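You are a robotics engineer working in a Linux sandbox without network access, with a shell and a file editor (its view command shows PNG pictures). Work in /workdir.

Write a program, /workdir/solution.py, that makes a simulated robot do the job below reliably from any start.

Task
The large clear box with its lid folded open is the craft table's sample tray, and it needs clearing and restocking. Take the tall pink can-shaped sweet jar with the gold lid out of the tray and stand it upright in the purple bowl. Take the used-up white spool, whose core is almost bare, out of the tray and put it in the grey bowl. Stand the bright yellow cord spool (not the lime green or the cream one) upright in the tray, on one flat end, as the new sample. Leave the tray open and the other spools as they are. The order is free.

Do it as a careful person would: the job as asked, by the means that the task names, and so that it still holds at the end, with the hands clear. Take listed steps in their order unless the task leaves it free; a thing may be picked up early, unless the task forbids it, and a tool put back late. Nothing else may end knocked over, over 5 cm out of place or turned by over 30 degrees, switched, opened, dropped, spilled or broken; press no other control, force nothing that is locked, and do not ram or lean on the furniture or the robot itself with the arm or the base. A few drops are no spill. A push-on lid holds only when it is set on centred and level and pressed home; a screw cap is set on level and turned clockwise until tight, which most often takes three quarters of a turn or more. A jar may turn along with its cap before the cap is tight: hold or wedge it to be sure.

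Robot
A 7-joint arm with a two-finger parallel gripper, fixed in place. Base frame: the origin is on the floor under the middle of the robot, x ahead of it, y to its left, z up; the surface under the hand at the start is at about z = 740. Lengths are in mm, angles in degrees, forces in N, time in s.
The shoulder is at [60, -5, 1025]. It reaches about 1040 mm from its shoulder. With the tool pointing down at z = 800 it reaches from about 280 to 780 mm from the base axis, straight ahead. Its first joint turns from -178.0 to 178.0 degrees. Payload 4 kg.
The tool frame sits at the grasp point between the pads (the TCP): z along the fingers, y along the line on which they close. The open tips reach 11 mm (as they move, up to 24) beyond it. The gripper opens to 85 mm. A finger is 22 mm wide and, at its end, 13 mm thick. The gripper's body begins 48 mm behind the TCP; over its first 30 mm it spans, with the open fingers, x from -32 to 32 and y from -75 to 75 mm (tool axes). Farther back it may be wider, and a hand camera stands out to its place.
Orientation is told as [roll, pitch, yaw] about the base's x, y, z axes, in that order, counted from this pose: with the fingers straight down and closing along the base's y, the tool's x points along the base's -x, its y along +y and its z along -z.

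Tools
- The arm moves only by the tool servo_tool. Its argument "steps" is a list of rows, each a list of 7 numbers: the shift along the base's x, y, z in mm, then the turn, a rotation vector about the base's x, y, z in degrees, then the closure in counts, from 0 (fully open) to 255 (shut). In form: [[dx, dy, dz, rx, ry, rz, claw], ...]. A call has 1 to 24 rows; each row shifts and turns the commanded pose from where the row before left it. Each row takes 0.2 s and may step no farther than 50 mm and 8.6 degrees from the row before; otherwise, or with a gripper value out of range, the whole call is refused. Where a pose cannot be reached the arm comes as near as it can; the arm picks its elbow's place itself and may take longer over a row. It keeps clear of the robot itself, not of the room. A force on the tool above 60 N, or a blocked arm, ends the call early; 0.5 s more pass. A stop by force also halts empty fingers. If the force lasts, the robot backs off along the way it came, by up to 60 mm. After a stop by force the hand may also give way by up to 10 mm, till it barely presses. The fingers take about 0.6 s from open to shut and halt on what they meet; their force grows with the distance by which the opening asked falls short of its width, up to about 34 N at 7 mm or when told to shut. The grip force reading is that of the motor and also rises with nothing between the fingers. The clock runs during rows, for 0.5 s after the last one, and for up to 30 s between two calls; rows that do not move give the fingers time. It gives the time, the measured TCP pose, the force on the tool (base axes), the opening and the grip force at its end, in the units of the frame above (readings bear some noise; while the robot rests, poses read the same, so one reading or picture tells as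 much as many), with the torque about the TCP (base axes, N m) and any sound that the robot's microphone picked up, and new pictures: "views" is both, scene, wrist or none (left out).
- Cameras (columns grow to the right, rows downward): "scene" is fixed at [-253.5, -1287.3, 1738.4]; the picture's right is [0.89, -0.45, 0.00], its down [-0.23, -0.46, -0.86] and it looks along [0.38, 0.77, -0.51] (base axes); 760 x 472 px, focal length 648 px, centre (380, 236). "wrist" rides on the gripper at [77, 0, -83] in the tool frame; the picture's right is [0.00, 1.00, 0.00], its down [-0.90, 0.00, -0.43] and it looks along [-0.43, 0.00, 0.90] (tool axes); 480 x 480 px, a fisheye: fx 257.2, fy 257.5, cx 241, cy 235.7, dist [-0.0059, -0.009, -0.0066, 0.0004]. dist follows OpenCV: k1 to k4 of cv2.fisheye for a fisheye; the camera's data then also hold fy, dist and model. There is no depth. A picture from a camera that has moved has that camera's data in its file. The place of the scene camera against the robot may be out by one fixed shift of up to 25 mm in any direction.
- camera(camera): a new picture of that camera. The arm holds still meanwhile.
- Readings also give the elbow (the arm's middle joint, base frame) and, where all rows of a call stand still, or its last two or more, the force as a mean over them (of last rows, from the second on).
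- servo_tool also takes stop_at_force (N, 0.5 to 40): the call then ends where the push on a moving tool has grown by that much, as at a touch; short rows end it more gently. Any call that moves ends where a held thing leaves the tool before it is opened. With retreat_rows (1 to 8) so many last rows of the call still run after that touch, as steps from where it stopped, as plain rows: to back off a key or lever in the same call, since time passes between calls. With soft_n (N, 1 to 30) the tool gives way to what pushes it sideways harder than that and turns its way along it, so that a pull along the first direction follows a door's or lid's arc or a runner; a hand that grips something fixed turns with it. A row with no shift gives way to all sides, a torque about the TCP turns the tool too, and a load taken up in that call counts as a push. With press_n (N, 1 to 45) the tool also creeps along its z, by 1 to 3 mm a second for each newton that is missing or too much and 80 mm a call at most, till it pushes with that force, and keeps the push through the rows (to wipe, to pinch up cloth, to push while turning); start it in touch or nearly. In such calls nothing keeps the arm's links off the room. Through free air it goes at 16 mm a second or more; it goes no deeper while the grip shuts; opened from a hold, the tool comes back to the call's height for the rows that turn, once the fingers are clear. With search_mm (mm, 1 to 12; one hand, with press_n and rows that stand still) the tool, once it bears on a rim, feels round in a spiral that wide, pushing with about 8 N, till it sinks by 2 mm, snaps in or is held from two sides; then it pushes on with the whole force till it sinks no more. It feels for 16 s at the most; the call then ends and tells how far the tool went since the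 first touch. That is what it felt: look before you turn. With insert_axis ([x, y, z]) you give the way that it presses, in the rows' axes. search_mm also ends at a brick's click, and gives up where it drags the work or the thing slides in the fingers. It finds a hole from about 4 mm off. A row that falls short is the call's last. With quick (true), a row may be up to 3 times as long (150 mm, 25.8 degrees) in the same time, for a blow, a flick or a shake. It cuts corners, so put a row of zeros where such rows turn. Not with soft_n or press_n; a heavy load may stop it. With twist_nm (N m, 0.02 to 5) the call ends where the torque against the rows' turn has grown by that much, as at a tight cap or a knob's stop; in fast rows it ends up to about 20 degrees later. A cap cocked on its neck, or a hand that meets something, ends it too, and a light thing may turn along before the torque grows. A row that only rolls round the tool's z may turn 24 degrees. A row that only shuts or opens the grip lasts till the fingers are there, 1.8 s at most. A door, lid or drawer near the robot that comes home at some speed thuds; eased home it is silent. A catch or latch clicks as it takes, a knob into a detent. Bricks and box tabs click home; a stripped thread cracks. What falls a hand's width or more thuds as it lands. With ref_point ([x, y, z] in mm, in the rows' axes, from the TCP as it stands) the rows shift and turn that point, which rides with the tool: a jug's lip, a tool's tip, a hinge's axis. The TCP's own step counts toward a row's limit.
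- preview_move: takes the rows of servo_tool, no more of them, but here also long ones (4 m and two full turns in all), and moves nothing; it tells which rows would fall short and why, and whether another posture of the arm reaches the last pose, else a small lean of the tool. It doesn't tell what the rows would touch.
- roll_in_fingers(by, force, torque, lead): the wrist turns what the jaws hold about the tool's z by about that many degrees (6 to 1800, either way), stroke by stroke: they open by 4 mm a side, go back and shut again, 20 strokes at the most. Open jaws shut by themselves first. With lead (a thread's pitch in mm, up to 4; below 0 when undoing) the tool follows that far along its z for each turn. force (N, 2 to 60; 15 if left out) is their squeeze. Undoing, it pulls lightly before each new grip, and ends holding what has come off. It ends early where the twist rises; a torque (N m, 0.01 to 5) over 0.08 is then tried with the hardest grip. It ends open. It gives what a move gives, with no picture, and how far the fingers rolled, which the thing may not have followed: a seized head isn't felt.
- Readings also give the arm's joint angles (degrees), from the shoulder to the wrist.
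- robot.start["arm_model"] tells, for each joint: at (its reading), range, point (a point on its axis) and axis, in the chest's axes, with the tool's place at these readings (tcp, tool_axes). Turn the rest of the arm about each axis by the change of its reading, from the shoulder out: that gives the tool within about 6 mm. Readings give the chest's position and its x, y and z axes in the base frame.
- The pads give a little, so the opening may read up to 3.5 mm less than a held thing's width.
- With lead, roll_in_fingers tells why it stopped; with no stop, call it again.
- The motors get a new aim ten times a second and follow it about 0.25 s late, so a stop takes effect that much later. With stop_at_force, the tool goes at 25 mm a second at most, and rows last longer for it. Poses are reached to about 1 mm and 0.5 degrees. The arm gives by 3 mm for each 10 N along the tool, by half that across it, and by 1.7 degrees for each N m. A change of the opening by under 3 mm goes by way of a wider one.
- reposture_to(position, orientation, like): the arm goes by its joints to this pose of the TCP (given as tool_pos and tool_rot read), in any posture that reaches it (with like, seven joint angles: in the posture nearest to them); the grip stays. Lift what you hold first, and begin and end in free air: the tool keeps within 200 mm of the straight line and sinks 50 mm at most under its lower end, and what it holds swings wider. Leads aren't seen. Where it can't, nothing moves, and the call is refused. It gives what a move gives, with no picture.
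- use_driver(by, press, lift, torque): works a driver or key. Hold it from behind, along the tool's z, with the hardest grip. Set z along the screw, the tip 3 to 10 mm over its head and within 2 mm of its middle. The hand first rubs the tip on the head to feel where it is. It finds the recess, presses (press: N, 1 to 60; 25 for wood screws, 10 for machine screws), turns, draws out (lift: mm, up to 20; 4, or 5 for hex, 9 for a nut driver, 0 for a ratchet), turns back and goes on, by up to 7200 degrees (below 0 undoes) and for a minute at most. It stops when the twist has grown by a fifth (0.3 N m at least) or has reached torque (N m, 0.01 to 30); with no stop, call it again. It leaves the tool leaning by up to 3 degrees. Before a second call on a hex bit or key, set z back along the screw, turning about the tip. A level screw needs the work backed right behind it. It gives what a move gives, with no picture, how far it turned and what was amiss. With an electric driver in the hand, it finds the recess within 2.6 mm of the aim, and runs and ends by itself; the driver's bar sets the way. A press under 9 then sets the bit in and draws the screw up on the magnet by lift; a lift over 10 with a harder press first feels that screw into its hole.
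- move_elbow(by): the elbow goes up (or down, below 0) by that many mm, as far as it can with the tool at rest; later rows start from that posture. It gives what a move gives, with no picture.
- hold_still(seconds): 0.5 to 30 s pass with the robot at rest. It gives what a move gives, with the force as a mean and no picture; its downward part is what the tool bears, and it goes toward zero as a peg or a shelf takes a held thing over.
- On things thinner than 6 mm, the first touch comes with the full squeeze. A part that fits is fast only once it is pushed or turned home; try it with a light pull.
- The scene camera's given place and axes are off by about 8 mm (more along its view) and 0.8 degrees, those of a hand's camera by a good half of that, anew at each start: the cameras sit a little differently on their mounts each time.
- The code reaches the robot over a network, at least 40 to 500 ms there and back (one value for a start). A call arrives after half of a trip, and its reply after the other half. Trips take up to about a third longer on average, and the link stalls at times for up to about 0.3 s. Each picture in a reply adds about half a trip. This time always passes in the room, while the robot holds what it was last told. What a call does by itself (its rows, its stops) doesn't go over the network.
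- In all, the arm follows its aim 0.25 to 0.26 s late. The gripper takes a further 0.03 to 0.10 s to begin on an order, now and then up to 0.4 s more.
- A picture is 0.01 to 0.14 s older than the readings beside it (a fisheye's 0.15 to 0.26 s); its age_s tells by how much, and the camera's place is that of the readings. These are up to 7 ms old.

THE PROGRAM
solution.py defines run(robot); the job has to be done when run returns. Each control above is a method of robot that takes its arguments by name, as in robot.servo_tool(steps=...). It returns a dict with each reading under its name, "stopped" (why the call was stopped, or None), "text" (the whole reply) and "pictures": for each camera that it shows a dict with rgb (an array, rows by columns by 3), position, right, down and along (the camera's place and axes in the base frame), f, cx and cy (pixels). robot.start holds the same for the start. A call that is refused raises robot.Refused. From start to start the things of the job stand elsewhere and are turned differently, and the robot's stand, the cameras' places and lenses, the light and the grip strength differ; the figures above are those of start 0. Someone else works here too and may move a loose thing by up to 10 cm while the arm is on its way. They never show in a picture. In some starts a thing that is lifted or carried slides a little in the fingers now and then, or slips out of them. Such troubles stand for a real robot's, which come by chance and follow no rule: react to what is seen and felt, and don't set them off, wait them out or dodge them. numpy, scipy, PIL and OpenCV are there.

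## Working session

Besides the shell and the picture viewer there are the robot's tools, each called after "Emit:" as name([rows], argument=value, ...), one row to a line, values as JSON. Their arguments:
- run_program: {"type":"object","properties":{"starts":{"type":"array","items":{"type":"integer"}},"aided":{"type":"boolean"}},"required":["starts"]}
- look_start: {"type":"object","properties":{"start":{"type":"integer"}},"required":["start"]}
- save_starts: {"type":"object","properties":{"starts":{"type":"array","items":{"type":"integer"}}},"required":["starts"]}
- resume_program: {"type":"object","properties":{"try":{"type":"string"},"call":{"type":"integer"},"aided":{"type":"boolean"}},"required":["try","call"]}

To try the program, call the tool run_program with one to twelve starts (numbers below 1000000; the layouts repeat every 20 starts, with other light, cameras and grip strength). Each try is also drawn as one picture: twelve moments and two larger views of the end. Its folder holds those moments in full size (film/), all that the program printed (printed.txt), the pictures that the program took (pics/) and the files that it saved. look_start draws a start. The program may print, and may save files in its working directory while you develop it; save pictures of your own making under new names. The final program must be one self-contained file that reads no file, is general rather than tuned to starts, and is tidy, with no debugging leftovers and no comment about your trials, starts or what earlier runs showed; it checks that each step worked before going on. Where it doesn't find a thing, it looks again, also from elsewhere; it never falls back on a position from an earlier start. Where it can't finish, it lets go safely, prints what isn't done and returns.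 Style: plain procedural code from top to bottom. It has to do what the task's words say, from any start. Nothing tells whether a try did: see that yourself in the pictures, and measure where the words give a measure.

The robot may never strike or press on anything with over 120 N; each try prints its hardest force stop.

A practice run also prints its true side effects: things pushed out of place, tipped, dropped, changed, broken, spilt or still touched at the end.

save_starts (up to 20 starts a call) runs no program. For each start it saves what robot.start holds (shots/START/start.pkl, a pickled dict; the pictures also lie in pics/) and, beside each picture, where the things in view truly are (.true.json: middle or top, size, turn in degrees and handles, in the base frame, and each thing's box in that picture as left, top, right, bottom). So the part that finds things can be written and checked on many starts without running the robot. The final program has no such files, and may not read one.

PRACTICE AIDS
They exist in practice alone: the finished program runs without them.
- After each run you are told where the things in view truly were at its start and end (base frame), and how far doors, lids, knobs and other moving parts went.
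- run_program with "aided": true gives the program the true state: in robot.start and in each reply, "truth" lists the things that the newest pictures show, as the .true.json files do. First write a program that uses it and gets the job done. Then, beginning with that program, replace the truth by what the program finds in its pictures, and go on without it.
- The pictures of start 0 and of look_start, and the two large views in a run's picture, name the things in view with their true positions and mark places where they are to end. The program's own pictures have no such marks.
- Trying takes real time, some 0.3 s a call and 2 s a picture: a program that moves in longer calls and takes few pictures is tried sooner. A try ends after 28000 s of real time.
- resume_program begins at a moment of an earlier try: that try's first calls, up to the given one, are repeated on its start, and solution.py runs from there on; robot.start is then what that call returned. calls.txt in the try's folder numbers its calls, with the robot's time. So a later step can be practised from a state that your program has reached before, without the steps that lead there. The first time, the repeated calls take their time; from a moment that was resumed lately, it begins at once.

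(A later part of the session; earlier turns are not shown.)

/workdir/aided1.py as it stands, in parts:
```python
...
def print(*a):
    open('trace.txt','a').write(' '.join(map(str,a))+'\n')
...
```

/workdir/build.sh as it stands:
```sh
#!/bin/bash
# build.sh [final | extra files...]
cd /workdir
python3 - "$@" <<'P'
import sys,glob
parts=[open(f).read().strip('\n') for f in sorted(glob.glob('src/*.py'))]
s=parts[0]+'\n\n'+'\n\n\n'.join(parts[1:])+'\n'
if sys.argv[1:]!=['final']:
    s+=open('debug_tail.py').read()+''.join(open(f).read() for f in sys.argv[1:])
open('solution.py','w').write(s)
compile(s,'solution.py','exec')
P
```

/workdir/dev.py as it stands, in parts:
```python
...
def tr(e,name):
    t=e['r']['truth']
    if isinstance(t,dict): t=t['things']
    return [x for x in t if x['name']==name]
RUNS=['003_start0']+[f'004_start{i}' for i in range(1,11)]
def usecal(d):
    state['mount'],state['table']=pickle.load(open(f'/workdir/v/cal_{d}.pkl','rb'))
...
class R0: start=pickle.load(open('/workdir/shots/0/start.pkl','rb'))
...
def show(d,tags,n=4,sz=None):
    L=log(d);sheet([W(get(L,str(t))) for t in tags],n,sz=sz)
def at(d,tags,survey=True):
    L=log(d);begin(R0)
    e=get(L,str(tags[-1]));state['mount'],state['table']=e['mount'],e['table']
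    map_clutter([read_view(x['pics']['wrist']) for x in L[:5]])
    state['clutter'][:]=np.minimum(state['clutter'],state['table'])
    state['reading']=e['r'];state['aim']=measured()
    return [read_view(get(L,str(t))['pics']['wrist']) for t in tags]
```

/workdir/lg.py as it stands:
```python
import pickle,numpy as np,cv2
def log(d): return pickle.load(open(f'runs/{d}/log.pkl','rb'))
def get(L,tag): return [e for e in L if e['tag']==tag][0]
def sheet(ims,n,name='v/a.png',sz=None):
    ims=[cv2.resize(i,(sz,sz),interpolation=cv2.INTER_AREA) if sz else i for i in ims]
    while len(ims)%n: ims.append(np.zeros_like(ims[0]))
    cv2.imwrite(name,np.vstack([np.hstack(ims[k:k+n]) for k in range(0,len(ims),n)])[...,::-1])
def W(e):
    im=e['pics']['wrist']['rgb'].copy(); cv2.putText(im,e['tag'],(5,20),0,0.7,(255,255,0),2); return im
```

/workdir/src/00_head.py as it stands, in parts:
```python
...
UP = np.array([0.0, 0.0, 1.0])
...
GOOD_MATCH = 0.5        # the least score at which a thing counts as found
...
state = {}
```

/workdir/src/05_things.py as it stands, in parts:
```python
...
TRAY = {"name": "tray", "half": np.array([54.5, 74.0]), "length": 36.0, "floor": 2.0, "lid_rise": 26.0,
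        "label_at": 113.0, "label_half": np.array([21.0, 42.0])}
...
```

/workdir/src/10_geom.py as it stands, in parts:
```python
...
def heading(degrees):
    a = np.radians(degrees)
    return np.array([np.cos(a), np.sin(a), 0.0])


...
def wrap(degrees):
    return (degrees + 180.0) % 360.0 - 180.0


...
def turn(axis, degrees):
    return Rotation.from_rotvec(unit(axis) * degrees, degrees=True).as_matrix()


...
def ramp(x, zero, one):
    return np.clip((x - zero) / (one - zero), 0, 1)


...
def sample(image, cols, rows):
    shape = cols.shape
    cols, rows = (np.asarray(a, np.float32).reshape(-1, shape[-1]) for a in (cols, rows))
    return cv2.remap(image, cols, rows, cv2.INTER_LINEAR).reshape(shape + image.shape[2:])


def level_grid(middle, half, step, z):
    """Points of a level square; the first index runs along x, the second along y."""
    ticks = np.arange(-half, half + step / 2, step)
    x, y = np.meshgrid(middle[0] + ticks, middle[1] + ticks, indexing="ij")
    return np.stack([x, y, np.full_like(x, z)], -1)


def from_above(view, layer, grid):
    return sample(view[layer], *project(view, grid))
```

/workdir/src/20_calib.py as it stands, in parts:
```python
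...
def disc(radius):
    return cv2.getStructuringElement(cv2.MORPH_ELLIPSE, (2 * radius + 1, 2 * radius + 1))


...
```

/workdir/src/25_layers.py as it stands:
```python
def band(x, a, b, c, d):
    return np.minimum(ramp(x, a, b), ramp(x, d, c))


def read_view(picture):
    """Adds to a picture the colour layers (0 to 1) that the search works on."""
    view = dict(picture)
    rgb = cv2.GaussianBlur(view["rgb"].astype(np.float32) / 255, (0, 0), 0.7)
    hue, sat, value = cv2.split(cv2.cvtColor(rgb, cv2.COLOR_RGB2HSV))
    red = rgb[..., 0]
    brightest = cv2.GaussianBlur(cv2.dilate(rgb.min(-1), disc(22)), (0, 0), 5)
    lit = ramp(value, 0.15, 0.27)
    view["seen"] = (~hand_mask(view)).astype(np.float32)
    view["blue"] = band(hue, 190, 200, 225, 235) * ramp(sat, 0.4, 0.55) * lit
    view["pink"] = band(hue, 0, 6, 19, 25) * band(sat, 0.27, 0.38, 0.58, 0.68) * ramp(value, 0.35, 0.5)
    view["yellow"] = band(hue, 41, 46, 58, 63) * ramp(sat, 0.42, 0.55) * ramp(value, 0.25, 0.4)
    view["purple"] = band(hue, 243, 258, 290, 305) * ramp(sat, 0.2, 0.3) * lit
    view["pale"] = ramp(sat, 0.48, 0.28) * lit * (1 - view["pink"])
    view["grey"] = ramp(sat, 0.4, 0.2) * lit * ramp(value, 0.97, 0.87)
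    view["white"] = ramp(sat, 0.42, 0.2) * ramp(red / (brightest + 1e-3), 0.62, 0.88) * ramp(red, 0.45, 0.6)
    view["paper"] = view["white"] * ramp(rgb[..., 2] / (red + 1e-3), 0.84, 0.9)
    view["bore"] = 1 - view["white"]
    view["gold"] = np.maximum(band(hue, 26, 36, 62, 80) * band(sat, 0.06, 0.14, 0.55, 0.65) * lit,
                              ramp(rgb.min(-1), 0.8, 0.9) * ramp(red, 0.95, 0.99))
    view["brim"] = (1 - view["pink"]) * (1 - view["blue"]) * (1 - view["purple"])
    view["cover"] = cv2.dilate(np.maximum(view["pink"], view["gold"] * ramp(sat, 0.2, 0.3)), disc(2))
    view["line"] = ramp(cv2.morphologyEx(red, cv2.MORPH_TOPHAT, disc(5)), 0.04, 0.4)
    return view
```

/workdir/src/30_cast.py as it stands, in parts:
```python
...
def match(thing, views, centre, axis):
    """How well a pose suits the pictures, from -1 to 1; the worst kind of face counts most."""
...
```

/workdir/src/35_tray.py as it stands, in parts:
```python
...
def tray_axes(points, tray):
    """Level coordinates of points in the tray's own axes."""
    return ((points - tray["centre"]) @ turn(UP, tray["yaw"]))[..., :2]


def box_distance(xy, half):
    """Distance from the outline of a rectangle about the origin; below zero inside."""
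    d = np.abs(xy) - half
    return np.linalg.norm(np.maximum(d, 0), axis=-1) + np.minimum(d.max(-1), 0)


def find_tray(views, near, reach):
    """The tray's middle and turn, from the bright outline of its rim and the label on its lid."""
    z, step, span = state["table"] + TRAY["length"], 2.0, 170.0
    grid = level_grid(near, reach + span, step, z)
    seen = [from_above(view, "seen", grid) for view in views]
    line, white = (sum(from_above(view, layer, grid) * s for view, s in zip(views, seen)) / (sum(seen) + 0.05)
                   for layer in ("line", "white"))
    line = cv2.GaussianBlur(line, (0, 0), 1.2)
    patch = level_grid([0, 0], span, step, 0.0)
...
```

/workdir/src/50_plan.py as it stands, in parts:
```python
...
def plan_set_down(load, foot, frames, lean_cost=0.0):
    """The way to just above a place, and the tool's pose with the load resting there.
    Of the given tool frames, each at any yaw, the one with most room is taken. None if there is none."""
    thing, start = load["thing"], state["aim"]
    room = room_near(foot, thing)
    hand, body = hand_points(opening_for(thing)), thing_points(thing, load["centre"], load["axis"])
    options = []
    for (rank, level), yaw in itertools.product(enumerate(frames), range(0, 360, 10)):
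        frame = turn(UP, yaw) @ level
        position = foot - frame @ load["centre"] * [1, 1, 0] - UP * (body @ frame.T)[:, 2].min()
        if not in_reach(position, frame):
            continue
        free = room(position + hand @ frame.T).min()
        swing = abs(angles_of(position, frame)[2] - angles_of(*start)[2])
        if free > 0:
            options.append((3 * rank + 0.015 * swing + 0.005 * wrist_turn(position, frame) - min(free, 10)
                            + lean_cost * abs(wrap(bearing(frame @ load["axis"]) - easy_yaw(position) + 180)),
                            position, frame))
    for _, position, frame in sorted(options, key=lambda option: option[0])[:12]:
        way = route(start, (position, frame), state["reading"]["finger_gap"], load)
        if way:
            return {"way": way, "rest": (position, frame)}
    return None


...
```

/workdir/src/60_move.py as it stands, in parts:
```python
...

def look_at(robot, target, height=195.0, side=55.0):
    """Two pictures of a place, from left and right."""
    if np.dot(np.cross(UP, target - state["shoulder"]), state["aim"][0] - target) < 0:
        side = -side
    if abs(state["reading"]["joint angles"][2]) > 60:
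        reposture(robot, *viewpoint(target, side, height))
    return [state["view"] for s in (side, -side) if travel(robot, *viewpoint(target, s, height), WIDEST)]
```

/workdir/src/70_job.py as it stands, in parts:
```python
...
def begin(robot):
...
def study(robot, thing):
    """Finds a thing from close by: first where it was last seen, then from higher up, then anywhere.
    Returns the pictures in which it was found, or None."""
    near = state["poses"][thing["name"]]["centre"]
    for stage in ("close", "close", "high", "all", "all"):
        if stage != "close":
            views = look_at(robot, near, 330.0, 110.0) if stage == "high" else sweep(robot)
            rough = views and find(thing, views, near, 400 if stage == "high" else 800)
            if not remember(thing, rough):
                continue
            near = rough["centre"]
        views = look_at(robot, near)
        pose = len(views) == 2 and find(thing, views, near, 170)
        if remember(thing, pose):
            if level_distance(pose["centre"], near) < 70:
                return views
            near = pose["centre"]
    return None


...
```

View /workdir/v/a.png

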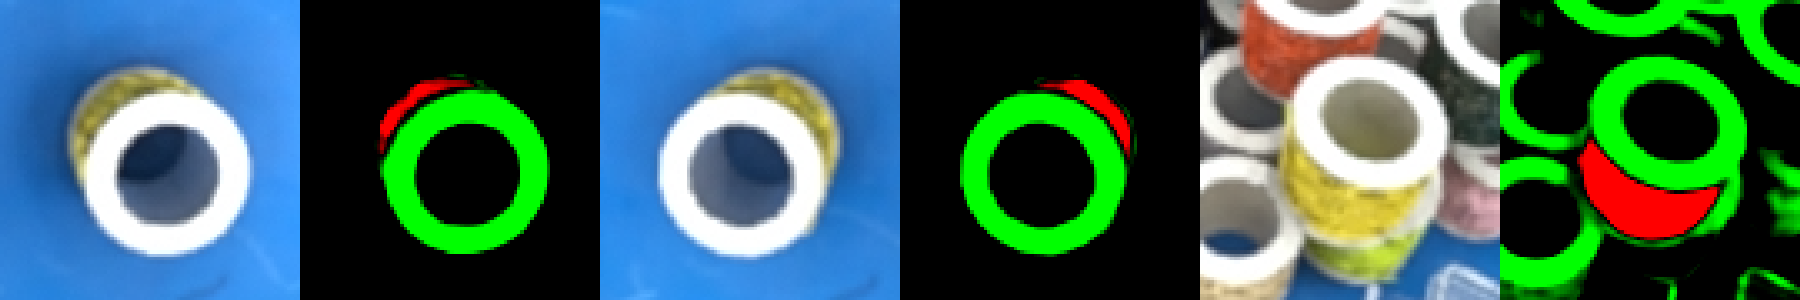

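```bash
cd /workdir && cat > ed.py <<'E'
def sub(p,a,b,n=1):
    s=open('src/'+p).read(); assert a in s,(p,a); open('src/'+p,'w').write(s.replace(a,b) if n==0 else s.replace(a,b,n))
def fn(p,name,new):
    """replace top-level function"""
    import re
    s=open('src/'+p).read(); a=s.index(f'def {name}(')
    m=re.search(r'\n\n\n(?=def |# ---)',s[a:]); b=a+m.start() if m else len(s.rstrip('\n'))
    open('src/'+p,'w').write(s[:a]+new.strip('\n')+s[b:])
E
python3 - <<'E'
from ed import *
sub('25_layers.py','''    view["yellow"] = band(hue, 41, 46, 58, 63) * ramp(sat, 0.42, 0.55) * ramp(value, 0.25, 0.4)
''','''    yellow = band(hue, 41, 46, 58, 63) * ramp(sat, 0.42, 0.55) * ramp(value, 0.25, 0.4)
    view["yellow"] = cv2.dilate(yellow, disc(4)) * band(hue, 34, 40, 64, 72) * ramp(sat, 0.12, 0.25)
''')
sub('60_move.py','side=55.0','side=90.0')
sub('70_job.py','look_at(robot, near, 330.0, 110.0)','look_at(robot, near, 330.0, 150.0)')
fn('35_tray.py','find_tray','''
def mosaic(views, layer, grid):
    """A layer seen from above, as the mean of the pictures, and where any of them shows it."""
    seen = [from_above(view, "seen", grid) for view in views]
    total = sum(from_above(view, layer, grid) * s for view, s in zip(views, seen))
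    return total / (sum(seen) + 0.05), np.minimum(sum(seen), 1)


def fit_rim(views, centre, yaw):
    """The tray's pose close to the given one, from the bright line of its rim.
    The match is that of the second worst side, so three sides have to show."""
    half = 110
    line, seen = mosaic(views, "line", level_grid(centre, half, 1.0, state["table"] + TRAY["length"]))
    line = cv2.GaussianBlur(line, (0, 0), 1.2)
    along = np.linspace(-0.9, 0.9, 40)
    outline = np.concatenate([np.column_stack([*side, 0 * along]) for s in (-1, 1)
                              for side in ((along, s + 0 * along), (s + 0 * along, along))]) * [*TRAY["half"], 0]
    shifts = level_grid([0, 0], 7, 0.5, 0.0).reshape(-1, 1, 3)
    best = {"total": -np.inf}
    for turned in yaw + np.arange(-5, 5.1, 0.5):
        points = outline @ turn(UP, turned).T + shifts + half
        shine, shown = (sample(image, points[..., 1], points[..., 0]) for image in (line, seen))
        i = shine.sum(1).argmax()
        if shine[i].sum() > best["total"]:
            sides = shine[i].reshape(4, -1).sum(1) / np.maximum(shown[i].reshape(4, -1).sum(1), 12)
            best = {"total": shine[i].sum(), "yaw": wrap(turned), "match": 3 * np.sort(sides)[1],
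                    "centre": np.append((centre + shifts[i, 0])[:2], state["table"] + TRAY["length"] / 2)}
    return best


def find_tray(views, near, reach):
    """The tray's middle and turn: where it was last seen, if its rim still shows there,
    else wherever the outline of its rim and the label on its lid show best."""
    if "tray" in state["poses"]:
        pose = fit_rim(views, state["poses"]["tray"]["centre"], state["poses"]["tray"]["yaw"])
        if pose["match"] > 1.5 * GOOD_MATCH:
            return pose
    step, span = 2.0, 170.0
    grid = level_grid(near, reach + span, step, state["table"] + TRAY["length"])
    line, white = (mosaic(views, layer, grid)[0] for layer in ("line", "white"))
    line = cv2.GaussianBlur(line, (0, 0), 1.2)
    patch = level_grid([0, 0], span, step, 0.0)
    best = (-np.inf, None, None)
    for yaw in range(0, 360, 4):
        xy = tray_axes(patch, {"centre": np.zeros(3), "yaw": yaw})
        rim = np.abs(box_distance(xy, TRAY["half"]))
        label = box_distance(xy - [TRAY["label_at"], 0], TRAY["label_half"])
        score = 0.0
        for image, on, off in ((2 * line, rim < 1.5, np.abs(rim - 9) < 3), (white, label < -3, np.abs(label - 14) < 7)):
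            score += cv2.matchTemplate(image, (on / on.sum() - off / off.sum()).astype(np.float32), cv2.TM_CCORR)
        i, j = np.unravel_index(score.argmax(), score.shape)
        if score[i, j] > best[0]:
            best = (score[i, j], grid[i + len(patch) // 2, j + len(patch) // 2], yaw)
    pose = fit_rim(views, *best[1:])
    return dict(pose, match=min(pose["match"], best[0]))
''')
E
python3 t1.py; cat > t2.py <<'E'
from dev import *
np.set_printoptions(precision=1,suppress=True)
for d,tagsets in [('006_start0',[[38],[39],[6,7],[16,17],[2,3,4,5],[14,15]])]+[(d,[['y_over'],['v1','v2','v3','v4'],['used_look']]) for d in RUNS[1::2]]:
  L=log(d)
  for tags in tagsets:
    if d[:3]=='006': V=at(d,tags)
    else: begin(R0);usecal(d);V=[read_view(get(L,t)['pics']['wrist']) for t in tags]
    try: c=np.array(tr(get(L,str(tags[-1])),'card box')[0]['centre'])
    except IndexError: c=np.array(tr(get(L,'v1' if d[:3]!='006' else '3'),'card box')[0]['centre'])
    p=fit_rim(V,c,0)
    bad=[fit_rim(V,c+heading(a)*r,0)['match'] for a in range(0,360,45) for r in (14,25,45,70,110)]
    print(d,tags,p['centre']-c,p['yaw'],round(p['match'],2),'bad',np.round(np.sort(bad)[-4:],2).tolist())
E
python3 t2.py
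```

```text
[[ 418. -113.  765.]]
{'centre': array([ 399.21, -106.93,  764.57]), 'axis': array([0., 0., 1.]), 'match': np.float64(0.6718894344200363)} {'bore': (0.96, 0.34), 'halo': (1.0, 0.56), 'pale': (0.9, 0.03), 'white': (0.88, 0.48), 'yellow': (0.51, 0.15)}
[[ 406. -125.  765.]]
{'centre': array([ 399.69, -106.49,  763.31]), 'axis': array([0., 0., 1.]), 'match': np.float64(0.5976827849937739)} {'bore': (0.92, 0.32), 'halo': (1.0, 0.56), 'pale': (0.88, 0.03), 'white': (0.86, 0.47), 'yellow': (0.4, 0.18)}
[[409. -92. 765.]]
{'centre': array([ 399.7 , -106.69,  762.57]), 'axis': array([0., 0., 1.]), 'match': np.float64(0.7451518488736771)} {'bore': (0.91, 0.21), 'halo': (1.0, 0.52), 'pale': (0.83, 0.05), 'white': (0.75, 0.32), 'yellow': (0.66, 0.41)}
{'bore': (0.77, 0.26), 'halo': (0.86, 0.52), 'pale': (0.88, 0.04), 'white': (0.92, 0.37), 'yellow': (0.94, 0.33)}
006_start0 [38] [ 2.5 -1.   2. ] 0.0 1.88 bad [0.75, 0.8500000238418579, 1.0299999713897705, 1.2999999523162842]
006_start0 [39] [1.5 0.  2. ] 0.0 1.33 bad [0.3499999940395355, 0.36000001430511475, 0.6299999952316284, 0.6700000166893005]
006_start0 [6, 7] [0.5 0.  2. ] 0.0 0.92 bad [0.49000000953674316, 0.6000000238418579, 0.7400000095367432, 0.7400000095367432]
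006_start0 [16, 17] [-0.5  0.   2. ] 0.0 1.71 bad [0.800000011920929, 0.8500000238418579, 0.8600000143051147, 1.0499999523162842]
006_start0 [2, 3, 4, 5] [-1. -3.  0.] -1.0 0.73 bad [0.6899999976158142, 0.699999988079071, 0.7099999785423279, 0.7699999809265137]
006_start0 [14, 15] [0.5 1.  2. ] 0.0 1.22 bad [0.9100000262260437, 0.9200000166893005, 1.0399999618530273, 1.0499999523162842]
004_start1 ['y_over'] [ 0.5 -1.   1.6] 0.0 1.49 bad [0.8199999928474426, 0.8500000238418579, 0.8600000143051147, 1.0]
004_start1 ['v1', 'v2', 'v3', 'v4'] [1.  0.5 1.6] -0.5 0.65 bad [0.5, 0.5400000214576721, 0.5600000023841858, 0.5799999833106995]
004_start1 ['used_look'] [0.5 0.  1.6] 0.0 1.37 bad [0.8100000023841858, 0.9100000262260437, 1.0399999618530273, 1.1799999475479126]
004_start3 ['y_over'] [ 1.  -1.  -0.2] -4.5 0.4 bad [0.25, 0.25, 0.4000000059604645, 0.4099999964237213]
004_start3 ['v1', 'v2', 'v3', 'v4'] [ 1.5 -1.  -0.2] 0.0 0.84 bad [0.6499999761581421, 0.6499999761581421, 0.7099999785423279, 0.7200000286102295]
004_start3 ['used_look'] [ 2.  -1.5 -0.2] -3.5 0.97 bad [0.44999998807907104, 0.6499999761581421, 0.75, 0.7799999713897705]
004_start5 ['y_over'] [2.5 0.  3.4] 0.0 1.53 bad [0.5899999737739563, 0.5899999737739563, 0.7200000286102295, 0.75]
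004_start5 ['v1', 'v2', 'v3', 'v4'] [1.5 1.  3.4] 0.0 0.79 bad [0.6600000262260437, 0.6700000166893005, 0.6700000166893005, 0.7099999785423279]
004_start5 ['used_look'] [ 0.5 -1.   3.4] 0.0 1.22 bad [0.75, 0.7900000214576721, 0.8100000023841858, 0.8199999928474426]
004_start7 ['y_over'] [0.5 0.  2.2] 0.0 1.25 bad [0.5099999904632568, 0.550000011920929, 0.5600000023841858, 0.5799999833106995]
004_start7 ['v1', 'v2', 'v3', 'v4'] [0.5 0.  2.2] 0.0 0.6 bad [0.5199999809265137, 0.5199999809265137, 0.5199999809265137, 0.5199999809265137]
004_start7 ['used_look'] [-0.5 -1.   2.2] 0.0 1.36 bad [0.7799999713897705, 0.800000011920929, 0.8899999856948853, 0.8899999856948853]
004_start9 ['y_over'] [ 1.5 -1.   2.7] 0.0 1.28 bad [0.7400000095367432, 0.7599999904632568, 0.8500000238418579, 0.8999999761581421]
004_start9 ['v1', 'v2', 'v3', 'v4'] [ 1.5 -1.   2.7] 0.0 0.71 bad [0.5799999833106995, 0.5899999737739563, 0.6600000262260437, 0.6800000071525574]
004_start9 ['used_look'] [ 0.5 -1.   2.7] 0.0 1.29 bad [0.8500000238418579, 0.9399999976158142, 1.0199999809265137, 1.059999942779541]
```

```bash
cd /workdir && python3 - <<'E'
from ed import *
sub('35_tray.py','''    """The tray's pose close to the given one, from the bright line of its rim.
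    The match is that of the second worst side, so three sides have to show."""''','''    """The tray's pose close to the given one, from the bright line of its rim.
    The second worst side counts most in the match, so three sides have to show."""''')
sub('35_tray.py','"match": 3 * np.sort(sides)[1],','"match": 2 * (np.sort(sides)[1] + sides.mean()),')
sub('35_tray.py','''    """The tray's middle and turn: where it was last seen, if its rim still shows there,
    else wherever the outline of its rim and the label on its lid show best."""
    if "tray" in state["poses"]:
        pose = fit_rim(views, state["poses"]["tray"]["centre"], state["poses"]["tray"]["yaw"])
        if pose["match"] > 1.5 * GOOD_MATCH:
            return pose
''','''    """The tray's middle and turn: where the outline of its rim and the label on its lid show best,
    or where it was last seen if its rim shows clearly better there."""
''')
sub('35_tray.py','''    return dict(pose, match=min(pose["match"], best[0]))''','''    was = state["poses"].get("tray")
    still = was and fit_rim(views, was["centre"], was["yaw"])
    if still and still["match"] > max(pose["match"] + 0.2, 1.5 * GOOD_MATCH):
        return still
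    return dict(pose, match=min(pose["match"], 1.5 * best[0]))''')
sub('50_plan.py','0.015 * swing + 0.005 * wrist_turn','0.03 * swing + 0.01 * wrist_turn')
E
cat > t2.py <<'E'
from dev import *
np.set_printoptions(precision=1,suppress=True)
for d,tagsets in [('006_start0',[[38],[39],[6,7],[2,3,4,5]])]+[(d,[['y_over']]) for d in RUNS]:
  L=log(d)
  for tags in tagsets:
    if d[:3]=='006': V=at(d,tags)
    else: begin(R0);usecal(d);V=[read_view(get(L,t)['pics']['wrist']) for t in tags]
    try: t=tr(get(L,str(tags[-1])),'card box')[0]
    except IndexError: t=tr(get(L,'v1' if d[:3]!='006' else '3'),'card box')[0]
    c=np.array(t['centre']);o=[]
    for off in ([0,0,0],[0,25,0],[-60,10,0]):
      state['poses']['tray']=dict(centre=c+off,yaw=0)
      p=find_tray(V,c+off,130);o+=[(p['centre']-c)[:2],float(p['yaw']),round(float(p['match']),2)]
    print(d,tags,*o)
E
python3 t2.py
```

```text
006_start0 [38] [ 2.5 -1. ] 0.0 2.57 [ 2.5 18. ] 0.0 0.84 [-53.   3.] -5.0 0.87
006_start0 [39] [1.5 0. ] 0.0 1.56 [1.5 0. ] 0.0 1.55 [1.5 0. ] 0.0 1.56
006_start0 [6, 7] [0.5 0. ] 0.0 1.39 [0.5 0. ] 0.0 1.39 [0.5 0. ] 0.0 1.39
006_start0 [2, 3, 4, 5] [-1. -3.] -1.0 1.03 [-1. -3.] -1.0 1.03 [-1. -3.] -1.0 1.03
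003_start0 ['y_over'] [ 1.  -1.5] 0.5 1.29 [ 1.  -1.5] 0.5 1.29 [ 1.  -1.5] 0.5 1.29
004_start1 ['y_over'] [ 0.5 -1. ] 0.0 1.36 [ 0.5 -1. ] 0.0 1.35 [ 0.5 -1. ] 0.0 1.36
004_start2 ['y_over'] [0.5 0. ] 0.0 1.66 [0.5 0. ] 0.0 1.65 [0.5 0. ] 0.0 1.66
004_start3 ['y_over'] [ 1. -1.] -4.5 0.72 [ 17. -34.] 33.5 0.09 [ 1. -1.] -4.5 0.72
004_start4 ['y_over'] [0.5 0.5] -1.0 1.49 [0.5 0.5] -1.0 1.49 [0.5 0.5] -1.0 1.49
004_start5 ['y_over'] [2.5 0. ] 0.0 1.9 [ 2.5 35. ] 0.0 0.52 [-53.   3.] -5.0 0.87
004_start6 ['y_over'] [0.5 0. ] 0.0 1.47 [0.5 0. ] 0.0 1.46 [0.5 0. ] 0.0 1.47
004_start7 ['y_over'] [0.5 0. ] 0.0 1.6 [ 0.5 35. ] 0.0 0.46 [-53.   3.] -5.0 0.86
004_start8 ['y_over'] [ 1.5 -1. ] 0.0 1.19 [ 1.5 -1. ] 0.0 1.2 [ 1.5 -1. ] 0.0 1.19
004_start9 ['y_over'] [ 1.5 -1. ] 0.0 1.19 [ 1.5 -1. ] 0.0 1.21 [ 1.5 -1. ] 0.0 1.19
004_start10 ['y_over'] [ 1.5 -1. ] 0.0 1.32 [ 1.5 -1. ] 0.0 1.35 [ 1.5 -1. ] 0.0 1.32
```

```bash
cd /workdir && python3 - <<'E'
from ed import *
fn('35_tray.py','find_tray','''
def find_tray(views, near, reach):
    """The tray's middle and turn, from the bright outline of its rim. The label on its lid tells
    the hinge's side; where the label is hidden, the turn at which the tray was last seen does."""
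    step, span, was = 2.0, 170.0, state["poses"].get("tray")
    grid = level_grid(near, reach + span, step, state["table"] + TRAY["length"])
    line, white = (mosaic(views, layer, grid)[0] for layer in ("line", "white"))
    line = cv2.GaussianBlur(line, (0, 0), 1.2)
    patch = level_grid([0, 0], span, step, 0.0)
    best = (-np.inf, None, None)
    for yaw in range(0, 360, 4):
        xy = tray_axes(patch, {"centre": np.zeros(3), "yaw": yaw})
        rim = np.abs(box_distance(xy, TRAY["half"]))
        label = box_distance(xy - [TRAY["label_at"], 0], TRAY["label_half"])
        rim, label = (cv2.matchTemplate(image, (on / on.sum() - off / off.sum()).astype(np.float32), cv2.TM_CCORR)
                      for image, on, off in ((line, rim < 1.5, np.abs(rim - 9) < 3),
                                             (white, label < -3, np.abs(label - 14) < 7)))
        score = rim * (np.maximum(label, 0) + (0.7 + 0.2 * heading(yaw) @ heading(was["yaw"]) if was else 0.1))
        i, j = np.unravel_index(score.argmax(), score.shape)
        if score[i, j] > best[0]:
            best = (score[i, j], grid[i + len(patch) // 2, j + len(patch) // 2], yaw)
    return fit_rim(views, *best[1:])
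''')
E
python3 t2.py; cat > t3.py <<'E'
from dev import *
np.set_printoptions(precision=1,suppress=True)
for d in RUNS:
  L=log(d);begin(R0);usecal(d);o=[]
  for tags,prior in ((['v1','v2','v3','v4'],0),(['jar_look'],1),(['used_look'],1),(['y_far'],1)):
    V=[read_view(get(L,t)['pics']['wrist']) for t in tags]
    try: t=tr(get(L,str(tags[-1])),'card box')[0]
    except IndexError: t=tr(get(L,'v1'),'card box')[0]
    c=np.array(t['centre'])
    if prior: state['poses']['tray']=dict(centre=c,yaw=0)
    p=find_tray(V,c+[30,20,0] if prior else state['middle'],130 if prior else 450);o+=[(p['centre']-c)[:2],float(p['yaw']),round(float(p['match']),2)]
  print(d,*o)
E
python3 t3.py
```

```text
006_start0 [38] [ 2.5 -1. ] 0.0 2.57 [ 2.5 -1. ] 0.0 2.57 [ 2.5 -1. ] 0.0 2.57
006_start0 [39] [1.5 0. ] 0.0 1.73 [1.5 0. ] 0.0 1.73 [1.5 0. ] 0.0 1.73
006_start0 [6, 7] [0.5 0. ] 0.0 1.39 [0.5 0. ] 0.0 1.39 [0.5 0. ] 0.0 1.39
006_start0 [2, 3, 4, 5] [-1. -3.] -1.0 1.03 [-1. -3.] -1.0 1.03 [-1. -3.] -1.0 1.03
003_start0 ['y_over'] [ 1.  -1.5] 0.5 1.48 [ 1.  -1.5] 0.5 1.48 [ 1.  -1.5] 0.5 1.48
004_start1 ['y_over'] [ 0.5 -1. ] 0.0 2.05 [ 0.5 -1. ] 0.0 2.05 [ 0.5 -1. ] 0.0 2.05
004_start2 ['y_over'] [0.5 0. ] 0.0 1.86 [0.5 0. ] 0.0 1.86 [0.5 0. ] 0.0 1.86
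004_start3 ['y_over'] [ 1. -1.] -4.5 0.72 [ 1. -1.] -4.5 0.72 [ 1. -1.] -4.5 0.72
004_start4 ['y_over'] [0.5 0.5] -1.0 1.83 [0.5 0.5] -1.0 1.83 [0.5 0.5] -1.0 1.83
004_start5 ['y_over'] [2.5 0. ] 0.0 1.9 [2.5 0. ] 0.0 1.9 [2.5 0. ] 0.0 1.9
004_start6 ['y_over'] [0.5 0. ] 0.0 2.05 [0.5 0. ] 0.0 2.05 [0.5 0. ] 0.0 2.05
004_start7 ['y_over'] [0.5 0. ] 0.0 1.6 [0.5 0. ] 0.0 1.6 [0.5 0. ] 0.0 1.6
004_start8 ['y_over'] [ 1.5 -1. ] 0.0 1.91 [ 1.5 -1. ] 0.0 1.91 [ 1.5 -1. ] 0.0 1.91
004_start9 ['y_over'] [ 1.5 -1. ] 0.0 1.81 [ 1.5 -1. ] 0.0 1.81 [ 1.5 -1. ] 0.0 1.81
004_start10 ['y_over'] [ 1.5 -1. ] 0.0 2.07 [ 1.5 -1. ] 0.0 2.07 [ 1.5 -1. ] 0.0 2.07
003_start0 [ 1.5 -1. ] 0.0 1.11 [2.5 0. ] 0.0 1.06 [ 1. -1.] 0.5 1.63 [98. -7.] -4.0 0.22
004_start1 [1.  0.5] -0.5 1.0 [ 0.5 -1. ] 0.0 1.28 [0.5 0. ] 0.0 1.97 [100.5  -3. ] -6.0 0.24
004_start2 [1.5 0. ] 0.0 1.0 [1.  0.5] -0.5 1.23 [ 0.5 -1. ] 0.0 1.87 [102.   -2.5] -6.0 0.2
004_start3 [ 1.5 -1. ] 0.0 1.19 [ 1.5 -1. ] 0.0 1.2 [ 2.  -1.5] -3.5 1.35 [167.  -90.5] -66.0 0.11
004_start4 [1.5 1. ] 0.0 1.33 [2.5 0. ] 0.0 1.16 [ 0.5 -1. ] 0.0 1.79 [ 95.5 -12. ] 0.0 0.23
004_start5 [1.5 1. ] 0.0 1.23 [ 2.  -0.5] -0.5 1.37 [ 0.5 -1. ] 0.0 1.73 [101.5  -4.5] -4.5 0.24
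004_start6 [1. 0.] -0.5 0.94 [ 0.5 -1. ] 0.0 1.28 [0.5 0. ] 0.0 1.54 [ 96.5 -10. ] 0.0 0.19
004_start7 [0.5 0. ] 0.0 0.98 [0.5 0. ] 0.0 1.11 [-0.5 -1. ] 0.0 1.86 [111.   -5.5] -7.0 0.12
004_start8 [ 1.5 -1. ] 0.0 1.39 [ 1.5 -1. ] 0.0 1.57 [ 0.5 -1. ] 0.0 2.2 [ 89. -18.] 9.0 0.27
004_start9 [ 1.5 -1. ] 0.0 1.04 [1.5 0. ] 0.0 1.37 [ 0.5 -1. ] 0.0 1.86 [101.  -5.] -4.5 0.21
004_start10 [ 0.5 -1. ] 0.0 1.27 [ 1.5 -1. ] 0.0 1.44 [ 0. -1.] 1.0 2.18 [103.   -2.5] -6.0 0.23
```

```bash
cd /workdir && ./build.sh && cat > sm.py <<'E'
import sys,glob,re,os
for d in sorted(glob.glob(f'runs/{sys.argv[1]}*'),key=lambda d:int(d.split('start')[1])):
    T=open(d+'/trace.txt').read().splitlines()
    calls=[l for l in T if l.startswith('#')]
    ev=[];n='#0'
    for l in T:
        if l.startswith('#'):
            n=l.split()[0]
            if 'the held' in l: ev.append(n+' SLIP')
            elif 'STOP' in l and 'the force on the too' not in l: ev.append(n+l[l.index('STOP')-1:][:40])
        elif re.search(r'-> (None|False|inf)',l) and not re.match(r'\s+(is_in|check_load|restore)',l): ev.append(n+' '+' '.join(l.split()[:2]))
        elif 'REFUSED' in l or 'Error' in l or 'put_aside' in l: ev.append(n+' '+l.strip()[:80])
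    print(os.path.basename(d),len(calls),open(d+'/printed.txt').read().strip()[-60:] if os.path.exists(d+'/printed.txt') else '','|','; '.join(ev)[:500])
E
```

```text
(no output)
```

Emit:
run_program(starts=[1,2,3,4,5,10], aided=true)

```text
start 1: the program ran to its end; ended at 204 s after 40 calls; force stops 0; side effects: none; picture: runs/007_start1/film.png
truly, at the start (base frame, mm): sealed fruit drop jar middle [320.0, 43.0, 807.0], turned -90.0 degrees; kit bowl middle [375.0, 335.0, 765.0], turned 80.0 degrees; used-up cord spool middle [320.0, -33.0, 765.0], turned -90.0 degrees; slop bowl middle [455.0, -350.0, 770.0], turned 96.0 degrees; cord spool middle [882.0, 115.0, 808.0], turned -90.0 degrees; card box middle [320.0, 10.0, 758.0], turned -90.0 degrees; workshop card middle [600.0, -310.0, 740.0], turned -85.0 degrees; second jig outer clip lever middle [595.0, -60.0, 829.0], turned to -2.0 degrees (shut -2.0, open 24.0); letter clip middle [612.0, -55.0, 839.0], turned 15.0 degrees; workshop card middle [585.0, -450.0, 740.0], turned -97.0 degrees; rubber stamp middle [730.0, -320.0, 775.0], turned -84.0 degrees; card box lid middle [431.0, 10.0, 783.0], turned to 170.0 degrees (shut 0.0, open 170.0); pencil middle [690.0, -460.0, 744.0], turned -82.0 degrees; spare clip lever middle [591.0, -578.0, 752.0], turned to -35.0 degrees (shut -35.0, open 24.0); bracelet jig middle [696.0, -32.0, 784.0], turned 15.0 degrees; letter clip middle [597.0, -589.0, 762.0], turned -65.0 degrees
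truly, at the end (base frame, mm): sealed fruit drop jar middle [375.0, 336.0, 809.0], turned -90.0 degrees; kit bowl middle [375.0, 335.0, 765.0], turned 80.0 degrees; used-up cord spool middle [454.0, -350.0, 767.0], turned -90.0 degrees; slop bowl middle [455.0, -350.0, 770.0], turned 96.0 degrees; cord spool middle [320.0, 11.0, 765.0], turned 70.0 degrees; card box middle [320.0, 10.0, 758.0], turned -90.0 degrees; card box lid middle [431.0, 10.0, 783.0], turned to 170.0 degrees (shut 0.0, open 170.0); second jig outer clip lever middle [595.0, -60.0, 829.0], turned to -2.0 degrees (shut -2.0, open 24.0); letter clip middle [612.0, -55.0, 839.0], turned 15.0 degrees; bracelet jig middle [696.0, -32.0, 784.0], turned 15.0 degrees; workshop card middle [600.0, -310.0, 740.0], turned -85.0 degrees
truly, parts that move: second jig outer clip lever turns from -2 (shut) to 24 (open) degrees: -2 at the start, -2 to -2 on the way, -2 at the end; card box lid turns from 0 (shut) to 170 (open) degrees: 170 at the start, 170 to 170 on the way, 170 at the end; spare clip lever turns from -35 (shut) to 24 (open) degrees: -35 at the start, -35 to -35 on the way, -35 at the end; second jig sliding post slides from 0 (shut) to 140 (open) mm: 0 at the start, 0 to 0 on the way, 0 at the end; second jig inner clip lever turns from -2 (shut) to 24 (open) degrees: -2 at the start, -2 to -2 on the way, -2 at the end; second jig wing nut turns from 0 (shut) to 180 (open) degrees: 0 at the start, 0 to 0 on the way, 0 at the end; first jig outer clip lever turns from -2 (shut) to 24 (open) degrees: -2 at the start, -2 to -2 on the way, -2 at the end; first jig sliding post slides from 0 (shut) to 140 (open) mm: 0 at the start, 0 to 0 on the way, 0 at the end
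Done: the tray is cleared and restocked.

start 2: the program ran to its end; ended at 411 s after 75 calls; force stops 0; side effects: none; picture: runs/007_start2/film.png
truly, at the start (base frame, mm): sealed fruit drop jar middle [320.0, 93.0, 807.0], turned -90.0 degrees; kit bowl middle [393.0, 454.0, 765.0], turned -16.0 degrees; used-up cord spool middle [320.0, 17.0, 765.0], turned -90.0 degrees; slop bowl middle [271.0, -229.0, 770.0], turned -87.0 degrees; cord spool middle [882.0, 165.0, 808.0], turned -90.0 degrees; card box middle [320.0, 60.0, 758.0], turned -90.0 degrees; card box lid middle [432.0, 60.0, 783.0], turned to 170.0 degrees (shut 0.0, open 170.0)
truly, at the end (base frame, mm): sealed fruit drop jar middle [393.0, 453.0, 809.0], turned -117.0 degrees; kit bowl middle [393.0, 454.0, 765.0], turned -16.0 degrees; used-up cord spool middle [347.0, 11.0, 765.0], turned -79.0 degrees; slop bowl middle [271.0, -229.0, 770.0], turned -87.0 degrees; cord spool middle [315.0, 57.0, 765.0], turned -155.0 degrees; card box middle [317.0, 59.0, 758.0], turned -89.0 degrees; card box lid middle [429.0, 61.0, 783.0], turned to 170.0 degrees (shut 0.0, open 170.0); second jig outer clip lever middle [595.0, -10.0, 829.0], turned to -2.0 degrees (shut -2.0, open 24.0); letter clip middle [612.0, -5.0, 839.0], turned 15.0 degrees
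truly, parts that move: card box lid turns from 0 (shut) to 170 (open) degrees: 170 at the start, 170 to 170 on the way, 170 at the end; second jig outer clip lever turns from -2 (shut) to 24 (open) degrees: -2 at the start, -2 to -2 on the way, -2 at the end; second jig sliding post slides from 0 (shut) to 140 (open) mm: 0 at the start, 0 to 0 on the way, 0 at the end; second jig inner clip lever turns from -2 (shut) to 24 (open) degrees: -2 at the start, -2 to -2 on the way, -2 at the end; second jig wing nut turns from 0 (shut) to 180 (open) degrees: 0 at the start, 0 to 0 on the way, 0 at the end; first jig outer clip lever turns from -2 (shut) to 24 (open) degrees: -2 at the start, -2 to -2 on the way, -2 at the end; first jig sliding post slides from 0 (shut) to 140 (open) mm: 0 at the start, 0 to 0 on the way, 0 at the end; pendant press lever turns from 0 (shut) to 17 (open) degrees: -0 at the start, -0 to -0 on the way, -0 at the end
Not done: the grey bowl could not be found.

start 3: the program ran to its end; ended at 614 s after 155 calls; force stops 0; side effects: none; picture: runs/007_start3/film.png
truly, at the start (base frame, mm): sealed fruit drop jar middle [320.0, 93.0, 807.0], turned -90.0 degrees; kit bowl middle [395.0, 560.0, 765.0], turned -107.0 degrees; used-up cord spool middle [320.0, 17.0, 765.0], turned -90.0 degrees; slop bowl middle [331.0, -315.0, 770.0], turned 100.0 degrees; cord spool middle [882.0, 165.0, 808.0], turned -90.0 degrees; card box middle [320.0, 60.0, 758.0], turned -90.0 degrees; second jig outer clip lever middle [595.0, -10.0, 829.0], turned to -2.0 degrees (shut -2.0, open 24.0); letter clip middle [612.0, -5.0, 839.0], turned 15.0 degrees; card box lid middle [432.0, 60.0, 783.0], turned to 170.0 degrees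 (shut 0.0, open 170.0); workshop card middle [600.0, -260.0, 740.0], turned -85.0 degrees; bracelet jig middle [696.0, 18.0, 784.0], turned 15.0 degrees; second jig sliding post middle [727.0, 27.0, 784.0], slid to 0.0 (shut 0.0, open 140.0); rubber stamp middle [730.0, -270.0, 775.0], turned -84.0 degrees
truly, at the end (base frame, mm): sealed fruit drop jar middle [397.0, 559.0, 809.0], turned -90.0 degrees; kit bowl middle [395.0, 560.0, 765.0], turned -107.0 degrees; used-up cord spool middle [305.0, 105.0, 765.0], turned -86.0 degrees; slop bowl middle [331.0, -315.0, 770.0], turned 100.0 degrees; cord spool middle [320.0, 59.0, 765.0], turned 1.0 degrees; card box middle [320.0, 60.0, 758.0], turned -90.0 degrees; card box lid middle [432.0, 60.0, 783.0], turned to 170.0 degrees (shut 0.0, open 170.0); second jig outer clip lever middle [595.0, -10.0, 829.0], turned to -2.0 degrees (shut -2.0, open 24.0); letter clip middle [612.0, -5.0, 839.0], turned 15.0 degrees; bracelet jig middle [696.0, 18.0, 784.0], turned 15.0 degrees; workshop card middle [600.0, -260.0, 740.0], turned -85.0 degrees; second jig sliding post middle [727.0, 27.0, 784.0], slid to 0.0 (shut 0.0, open 140.0)
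truly, parts that move: second jig outer clip lever turns from -2 (shut) to 24 (open) degrees: -2 at the start, -2 to -2 on the way, -2 at the end; card box lid turns from 0 (shut) to 170 (open) degrees: 170 at the start, 170 to 170 on the way, 170 at the end; second jig sliding post slides from 0 (shut) to 140 (open) mm: 0 at the start, 0 to 0 on the way, 0 at the end; second jig inner clip lever turns from -2 (shut) to 24 (open) degrees: -2 at the start, -2 to -2 on the way, -2 at the end; second jig wing nut turns from 0 (shut) to 180 (open) degrees: 0 at the start, 0 to 0 on the way, 0 at the end; first jig outer clip lever turns from -2 (shut) to 24 (open) degrees: -2 at the start, -2 to -2 on the way, -2 at the end; first jig sliding post slides from 0 (shut) to 140 (open) mm: 0 at the start, 0 to 0 on the way, 0 at the end; red pliers arm turns from 0 (shut) to 10 (open) degrees: -0 at the start, -0 to -0 on the way, -0 at the end
Not done: the used-up spool is not in the grey bowl as asked.

start 4: the program ran to its end; ended at 193 s after 39 calls; force stops 0; side effects: none; picture: runs/007_start4/film.png
truly, at the start (base frame, mm): sealed fruit drop jar middle [320.0, 93.0, 807.0], turned -90.0 degrees; kit bowl middle [357.0, 293.0, 765.0], turned 173.0 degrees; used-up cord spool middle [320.0, 17.0, 765.0], turned -90.0 degrees; slop bowl middle [378.0, -194.0, 770.0], turned 45.0 degrees; cord spool middle [882.0, 165.0, 808.0], turned -90.0 degrees; card box middle [320.0, 60.0, 758.0], turned -90.0 degrees; second jig outer clip lever middle [595.0, -10.0, 829.0], turned to -2.0 degrees (shut -2.0, open 24.0); letter clip middle [612.0, -5.0, 839.0], turned 15.0 degrees; card box lid middle [432.0, 60.0, 783.0], turned to 170.0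 degrees (shut 0.0, open 170.0); workshop card middle [600.0, -260.0, 740.0], turned -85.0 degrees; bracelet jig middle [696.0, 18.0, 784.0], turned 15.0 degrees; second jig sliding post middle [727.0, 27.0, 784.0], slid to 0.0 (shut 0.0, open 140.0); rubber stamp middle [730.0, -270.0, 775.0], turned -84.0 degrees; second jig inner clip lever middle [781.0, 41.0, 829.0], turned to -2.0 degrees (shut -2.0, open 24.0); letter clip middle [798.0, 45.0, 839.0], turned 15.0 degrees; workshop card middle [585.0, -400.0, 740.0], turned -97.0 degrees
truly, at the end (base frame, mm): sealed fruit drop jar middle [358.0, 292.0, 809.0], turned -90.0 degrees; kit bowl middle [357.0, 293.0, 765.0], turned 173.0 degrees; used-up cord spool middle [378.0, -192.0, 767.0], turned -90.0 degrees; slop bowl middle [378.0, -194.0, 770.0], turned 45.0 degrees; cord spool middle [320.0, 60.0, 765.0], turned 70.0 degrees; card box middle [320.0, 60.0, 758.0], turned -90.0 degrees; card box lid middle [432.0, 60.0, 783.0], turned to 170.0 degrees (shut 0.0, open 170.0); second jig outer clip lever middle [595.0, -10.0, 829.0], turned to -2.0 degrees (shut -2.0, open 24.0); letter clip middle [612.0, -5.0, 839.0], turned 15.0 degrees; bracelet jig middle [696.0, 18.0, 784.0], turned 15.0 degrees; workshop card middle [600.0, -260.0, 740.0], turned -85.0 degrees; second jig sliding post middle [727.0, 27.0, 784.0], slid to 0.0 (shut 0.0, open 140.0)
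truly, parts that move: second jig outer clip lever turns from -2 (shut) to 24 (open) degrees: -2 at the start, -2 to -2 on the way, -2 at the end; card box lid turns from 0 (shut) to 170 (open) degrees: 170 at the start, 170 to 170 on the way, 170 at the end; second jig sliding post slides from 0 (shut) to 140 (open) mm: 0 at the start, 0 to 0 on the way, 0 at the end; second jig inner clip lever turns from -2 (shut) to 24 (open) degrees: -2 at the start, -2 to -2 on the way, -2 at the end; second jig wing nut turns from 0 (shut) to 180 (open) degrees: 0 at the start, 0 to 0 on the way, 0 at the end; first jig outer clip lever turns from -2 (shut) to 24 (open) degrees: -2 at the start, -2 to -2 on the way, -2 at the end; first jig sliding post slides from 0 (shut) to 140 (open) mm: 0 at the start, 0 to 0 on the way, 0 at the end; red pliers arm turns from 0 (shut) to 10 (open) degrees: -0 at the start, -0 to -0 on the way, -0 at the end
Done: the tray is cleared and restocked.

start 5: the program ran to its end; ended at 196 s after 39 calls; force stops 0; side effects: none; picture: runs/007_start5/film.png
truly, at the start (base frame, mm): sealed fruit drop jar middle [320.0, 93.0, 807.0], turned -90.0 degrees; kit bowl middle [389.0, 385.0, 765.0], turned -163.0 degrees; used-up cord spool middle [320.0, 17.0, 765.0], turned -90.0 degrees; slop bowl middle [397.0, -132.0, 770.0], turned -100.0 degrees; cord spool middle [882.0, 165.0, 808.0], turned -90.0 degrees; card box middle [320.0, 60.0, 758.0], turned -90.0 degrees; second jig outer clip lever middle [595.0, -10.0, 829.0], turned to -2.0 degrees (shut -2.0, open 24.0); letter clip middle [612.0, -5.0, 839.0], turned 15.0 degrees; workshop card middle [600.0, -260.0, 740.0], turned -85.0 degrees; card box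 lid middle [432.0, 60.0, 783.0], turned to 170.0 degrees (shut 0.0, open 170.0); bracelet jig middle [696.0, 18.0, 784.0], turned 15.0 degrees; workshop card middle [585.0, -400.0, 740.0], turned -97.0 degrees; rubber stamp middle [730.0, -270.0, 775.0], turned -84.0 degrees; second jig sliding post middle [727.0, 27.0, 784.0], slid to 0.0 (shut 0.0, open 140.0); second jig inner clip lever middle [781.0, 41.0, 829.0], turned to -2.0 degrees (shut -2.0, open 24.0); pencil middle [690.0, -410.0, 744.0], turned -82.0 degrees
truly, at the end (base frame, mm): sealed fruit drop jar middle [392.0, 383.0, 809.0], turned -90.0 degrees; kit bowl middle [389.0, 385.0, 765.0], turned -163.0 degrees; used-up cord spool middle [398.0, -133.0, 767.0], turned -90.0 degrees; slop bowl middle [397.0, -132.0, 770.0], turned -100.0 degrees; cord spool middle [321.0, 61.0, 765.0], turned 70.0 degrees; card box middle [320.0, 60.0, 758.0], turned -90.0 degrees; card box lid middle [431.0, 60.0, 783.0], turned to 170.0 degrees (shut 0.0, open 170.0); second jig outer clip lever middle [595.0, -10.0, 829.0], turned to -2.0 degrees (shut -2.0, open 24.0); letter clip middle [612.0, -5.0, 839.0], turned 15.0 degrees; complex bracelet instruction sheet middle [670.0, 198.0, 740.0]; simple bracelet instruction sheet middle [670.0, 201.0, 740.0]
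truly, parts that move: second jig outer clip lever turns from -2 (shut) to 24 (open) degrees: -2 at the start, -2 to -2 on the way, -2 at the end; card box lid turns from 0 (shut) to 170 (open) degrees: 170 at the start, 170 to 170 on the way, 170 at the end; second jig sliding post slides from 0 (shut) to 140 (open) mm: 0 at the start, 0 to 0 on the way, 0 at the end; second jig inner clip lever turns from -2 (shut) to 24 (open) degrees: -2 at the start, -2 to -2 on the way, -2 at the end; second jig wing nut turns from 0 (shut) to 180 (open) degrees: 0 at the start, 0 to 0 on the way, 0 at the end; first jig outer clip lever turns from -2 (shut) to 24 (open) degrees: -2 at the start, -2 to -2 on the way, -2 at the end; first jig sliding post slides from 0 (shut) to 140 (open) mm: 0 at the start, 0 to 0 on the way, 0 at the end; red pliers arm turns from 0 (shut) to 10 (open) degrees: -0 at the start, -0 to -0 on the way, -0 at the end
Done: the tray is cleared and restocked.

start 10: the program ran to its end; ended at 892 s after 230 calls; force stops 2, the hardest at 64 N; side effects: card box was pushed out of place; kit bowl was pushed out of place; picture: runs/007_start10/film.png
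truly, at the start (base frame, mm): sealed fruit drop jar middle [320.0, 143.0, 807.0], turned -90.0 degrees; kit bowl middle [387.0, 332.0, 765.0], turned 177.0 degrees; used-up cord spool middle [320.0, 67.0, 765.0], turned -90.0 degrees; slop bowl middle [441.0, -161.0, 770.0], turned 45.0 degrees; cord spool middle [882.0, 215.0, 808.0], turned -90.0 degrees; card box middle [320.0, 110.0, 758.0], turned -90.0 degrees; card box lid middle [432.0, 110.0, 783.0], turned to 170.0 degrees (shut 0.0, open 170.0); second jig outer clip lever middle [595.0, 40.0, 829.0], turned to -2.0 degrees (shut -2.0, open 24.0); letter clip middle [612.0, 45.0, 839.0], turned 15.0 degrees; complex bracelet instruction sheet middle [670.0, 248.0, 740.0]; simple bracelet instruction sheet middle [670.0, 251.0, 740.0]; first jig outer clip lever middle [641.0, 490.0, 829.0], turned to -2.0 degrees (shut -2.0, open 24.0); letter clip middle [656.0, 480.0, 839.0], turned -34.0 degrees; braid bracelet instruction sheet middle [673.0, 304.0, 741.0]; bracelet jig middle [697.0, 68.0, 784.0], turned 15.0 degrees
truly, at the end (base frame, mm): sealed fruit drop jar middle [361.0, 429.0, 807.0], turned 55.0 degrees; kit bowl middle [512.0, 610.0, 766.0], turned 174.0 degrees; used-up cord spool middle [320.0, 385.0, 765.0], turned -100.0 degrees; slop bowl middle [441.0, -161.0, 770.0], turned 45.0 degrees; cord spool middle [395.0, 161.0, 763.0], turned -124.0 degrees; card box middle [343.0, 428.0, 758.0], turned -122.0 degrees; second jig outer clip lever middle [595.0, 40.0, 829.0], turned to -2.0 degrees (shut -2.0, open 24.0); letter clip middle [612.0, 45.0, 839.0], turned 15.0 degrees; bracelet jig middle [697.0, 68.0, 784.0], turned 15.0 degrees; card box lid middle [437.0, 368.0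, 783.0], turned to 170.0 degrees (shut 0.0, open 170.0); second jig sliding post middle [727.0, 77.0, 784.0], slid to 0.0 (shut 0.0, open 140.0); complex bracelet instruction sheet middle [665.0, 244.0, 740.0]; simple bracelet instruction sheet middle [666.0, 247.0, 740.0]; second jig inner clip lever middle [781.0, 91.0, 829.0], turned to -2.0 degrees (shut -2.0, open 24.0); letter clip middle [798.0, 95.0, 839.0], turned 15.0 degrees; workshop card middle [600.0, -210.0, 740.0], turned -85.0 degrees
truly, parts that move: card box lid turns from 0 (shut) to 170 (open) degrees: 170 at the start, 170 to 170 on the way, 170 at the end; second jig outer clip lever turns from -2 (shut) to 24 (open) degrees: -2 at the start, -2 to -2 on the way, -2 at the end; first jig outer clip lever turns from -2 (shut) to 24 (open) degrees: -2 at the start, -2 to -2 on the way, -2 at the end; spare clip lever turns from -35 (shut) to 24 (open) degrees: -35 at the start, -35 to -35 on the way, -35 at the end; second jig sliding post slides from 0 (shut) to 140 (open) mm: 0 at the start, 0 to 0 on the way, 0 at the end; second jig inner clip lever turns from -2 (shut) to 24 (open) degrees: -2 at the start, -2 to -2 on the way, -2 at the end; second jig wing nut turns from 0 (shut) to 180 (open) degrees: 0 at the start, 0 to 0 on the way, 0 at the end; first jig inner clip lever turns from -2 (shut) to 24 (open) degrees: -2 at the start, -2 to -2 on the way, -2 at the end
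Not done: the sweet jar is not in the purple bowl as asked; the used-up spool is not in the grey bowl as asked; the yellow spool is not in the tray as asked.
```

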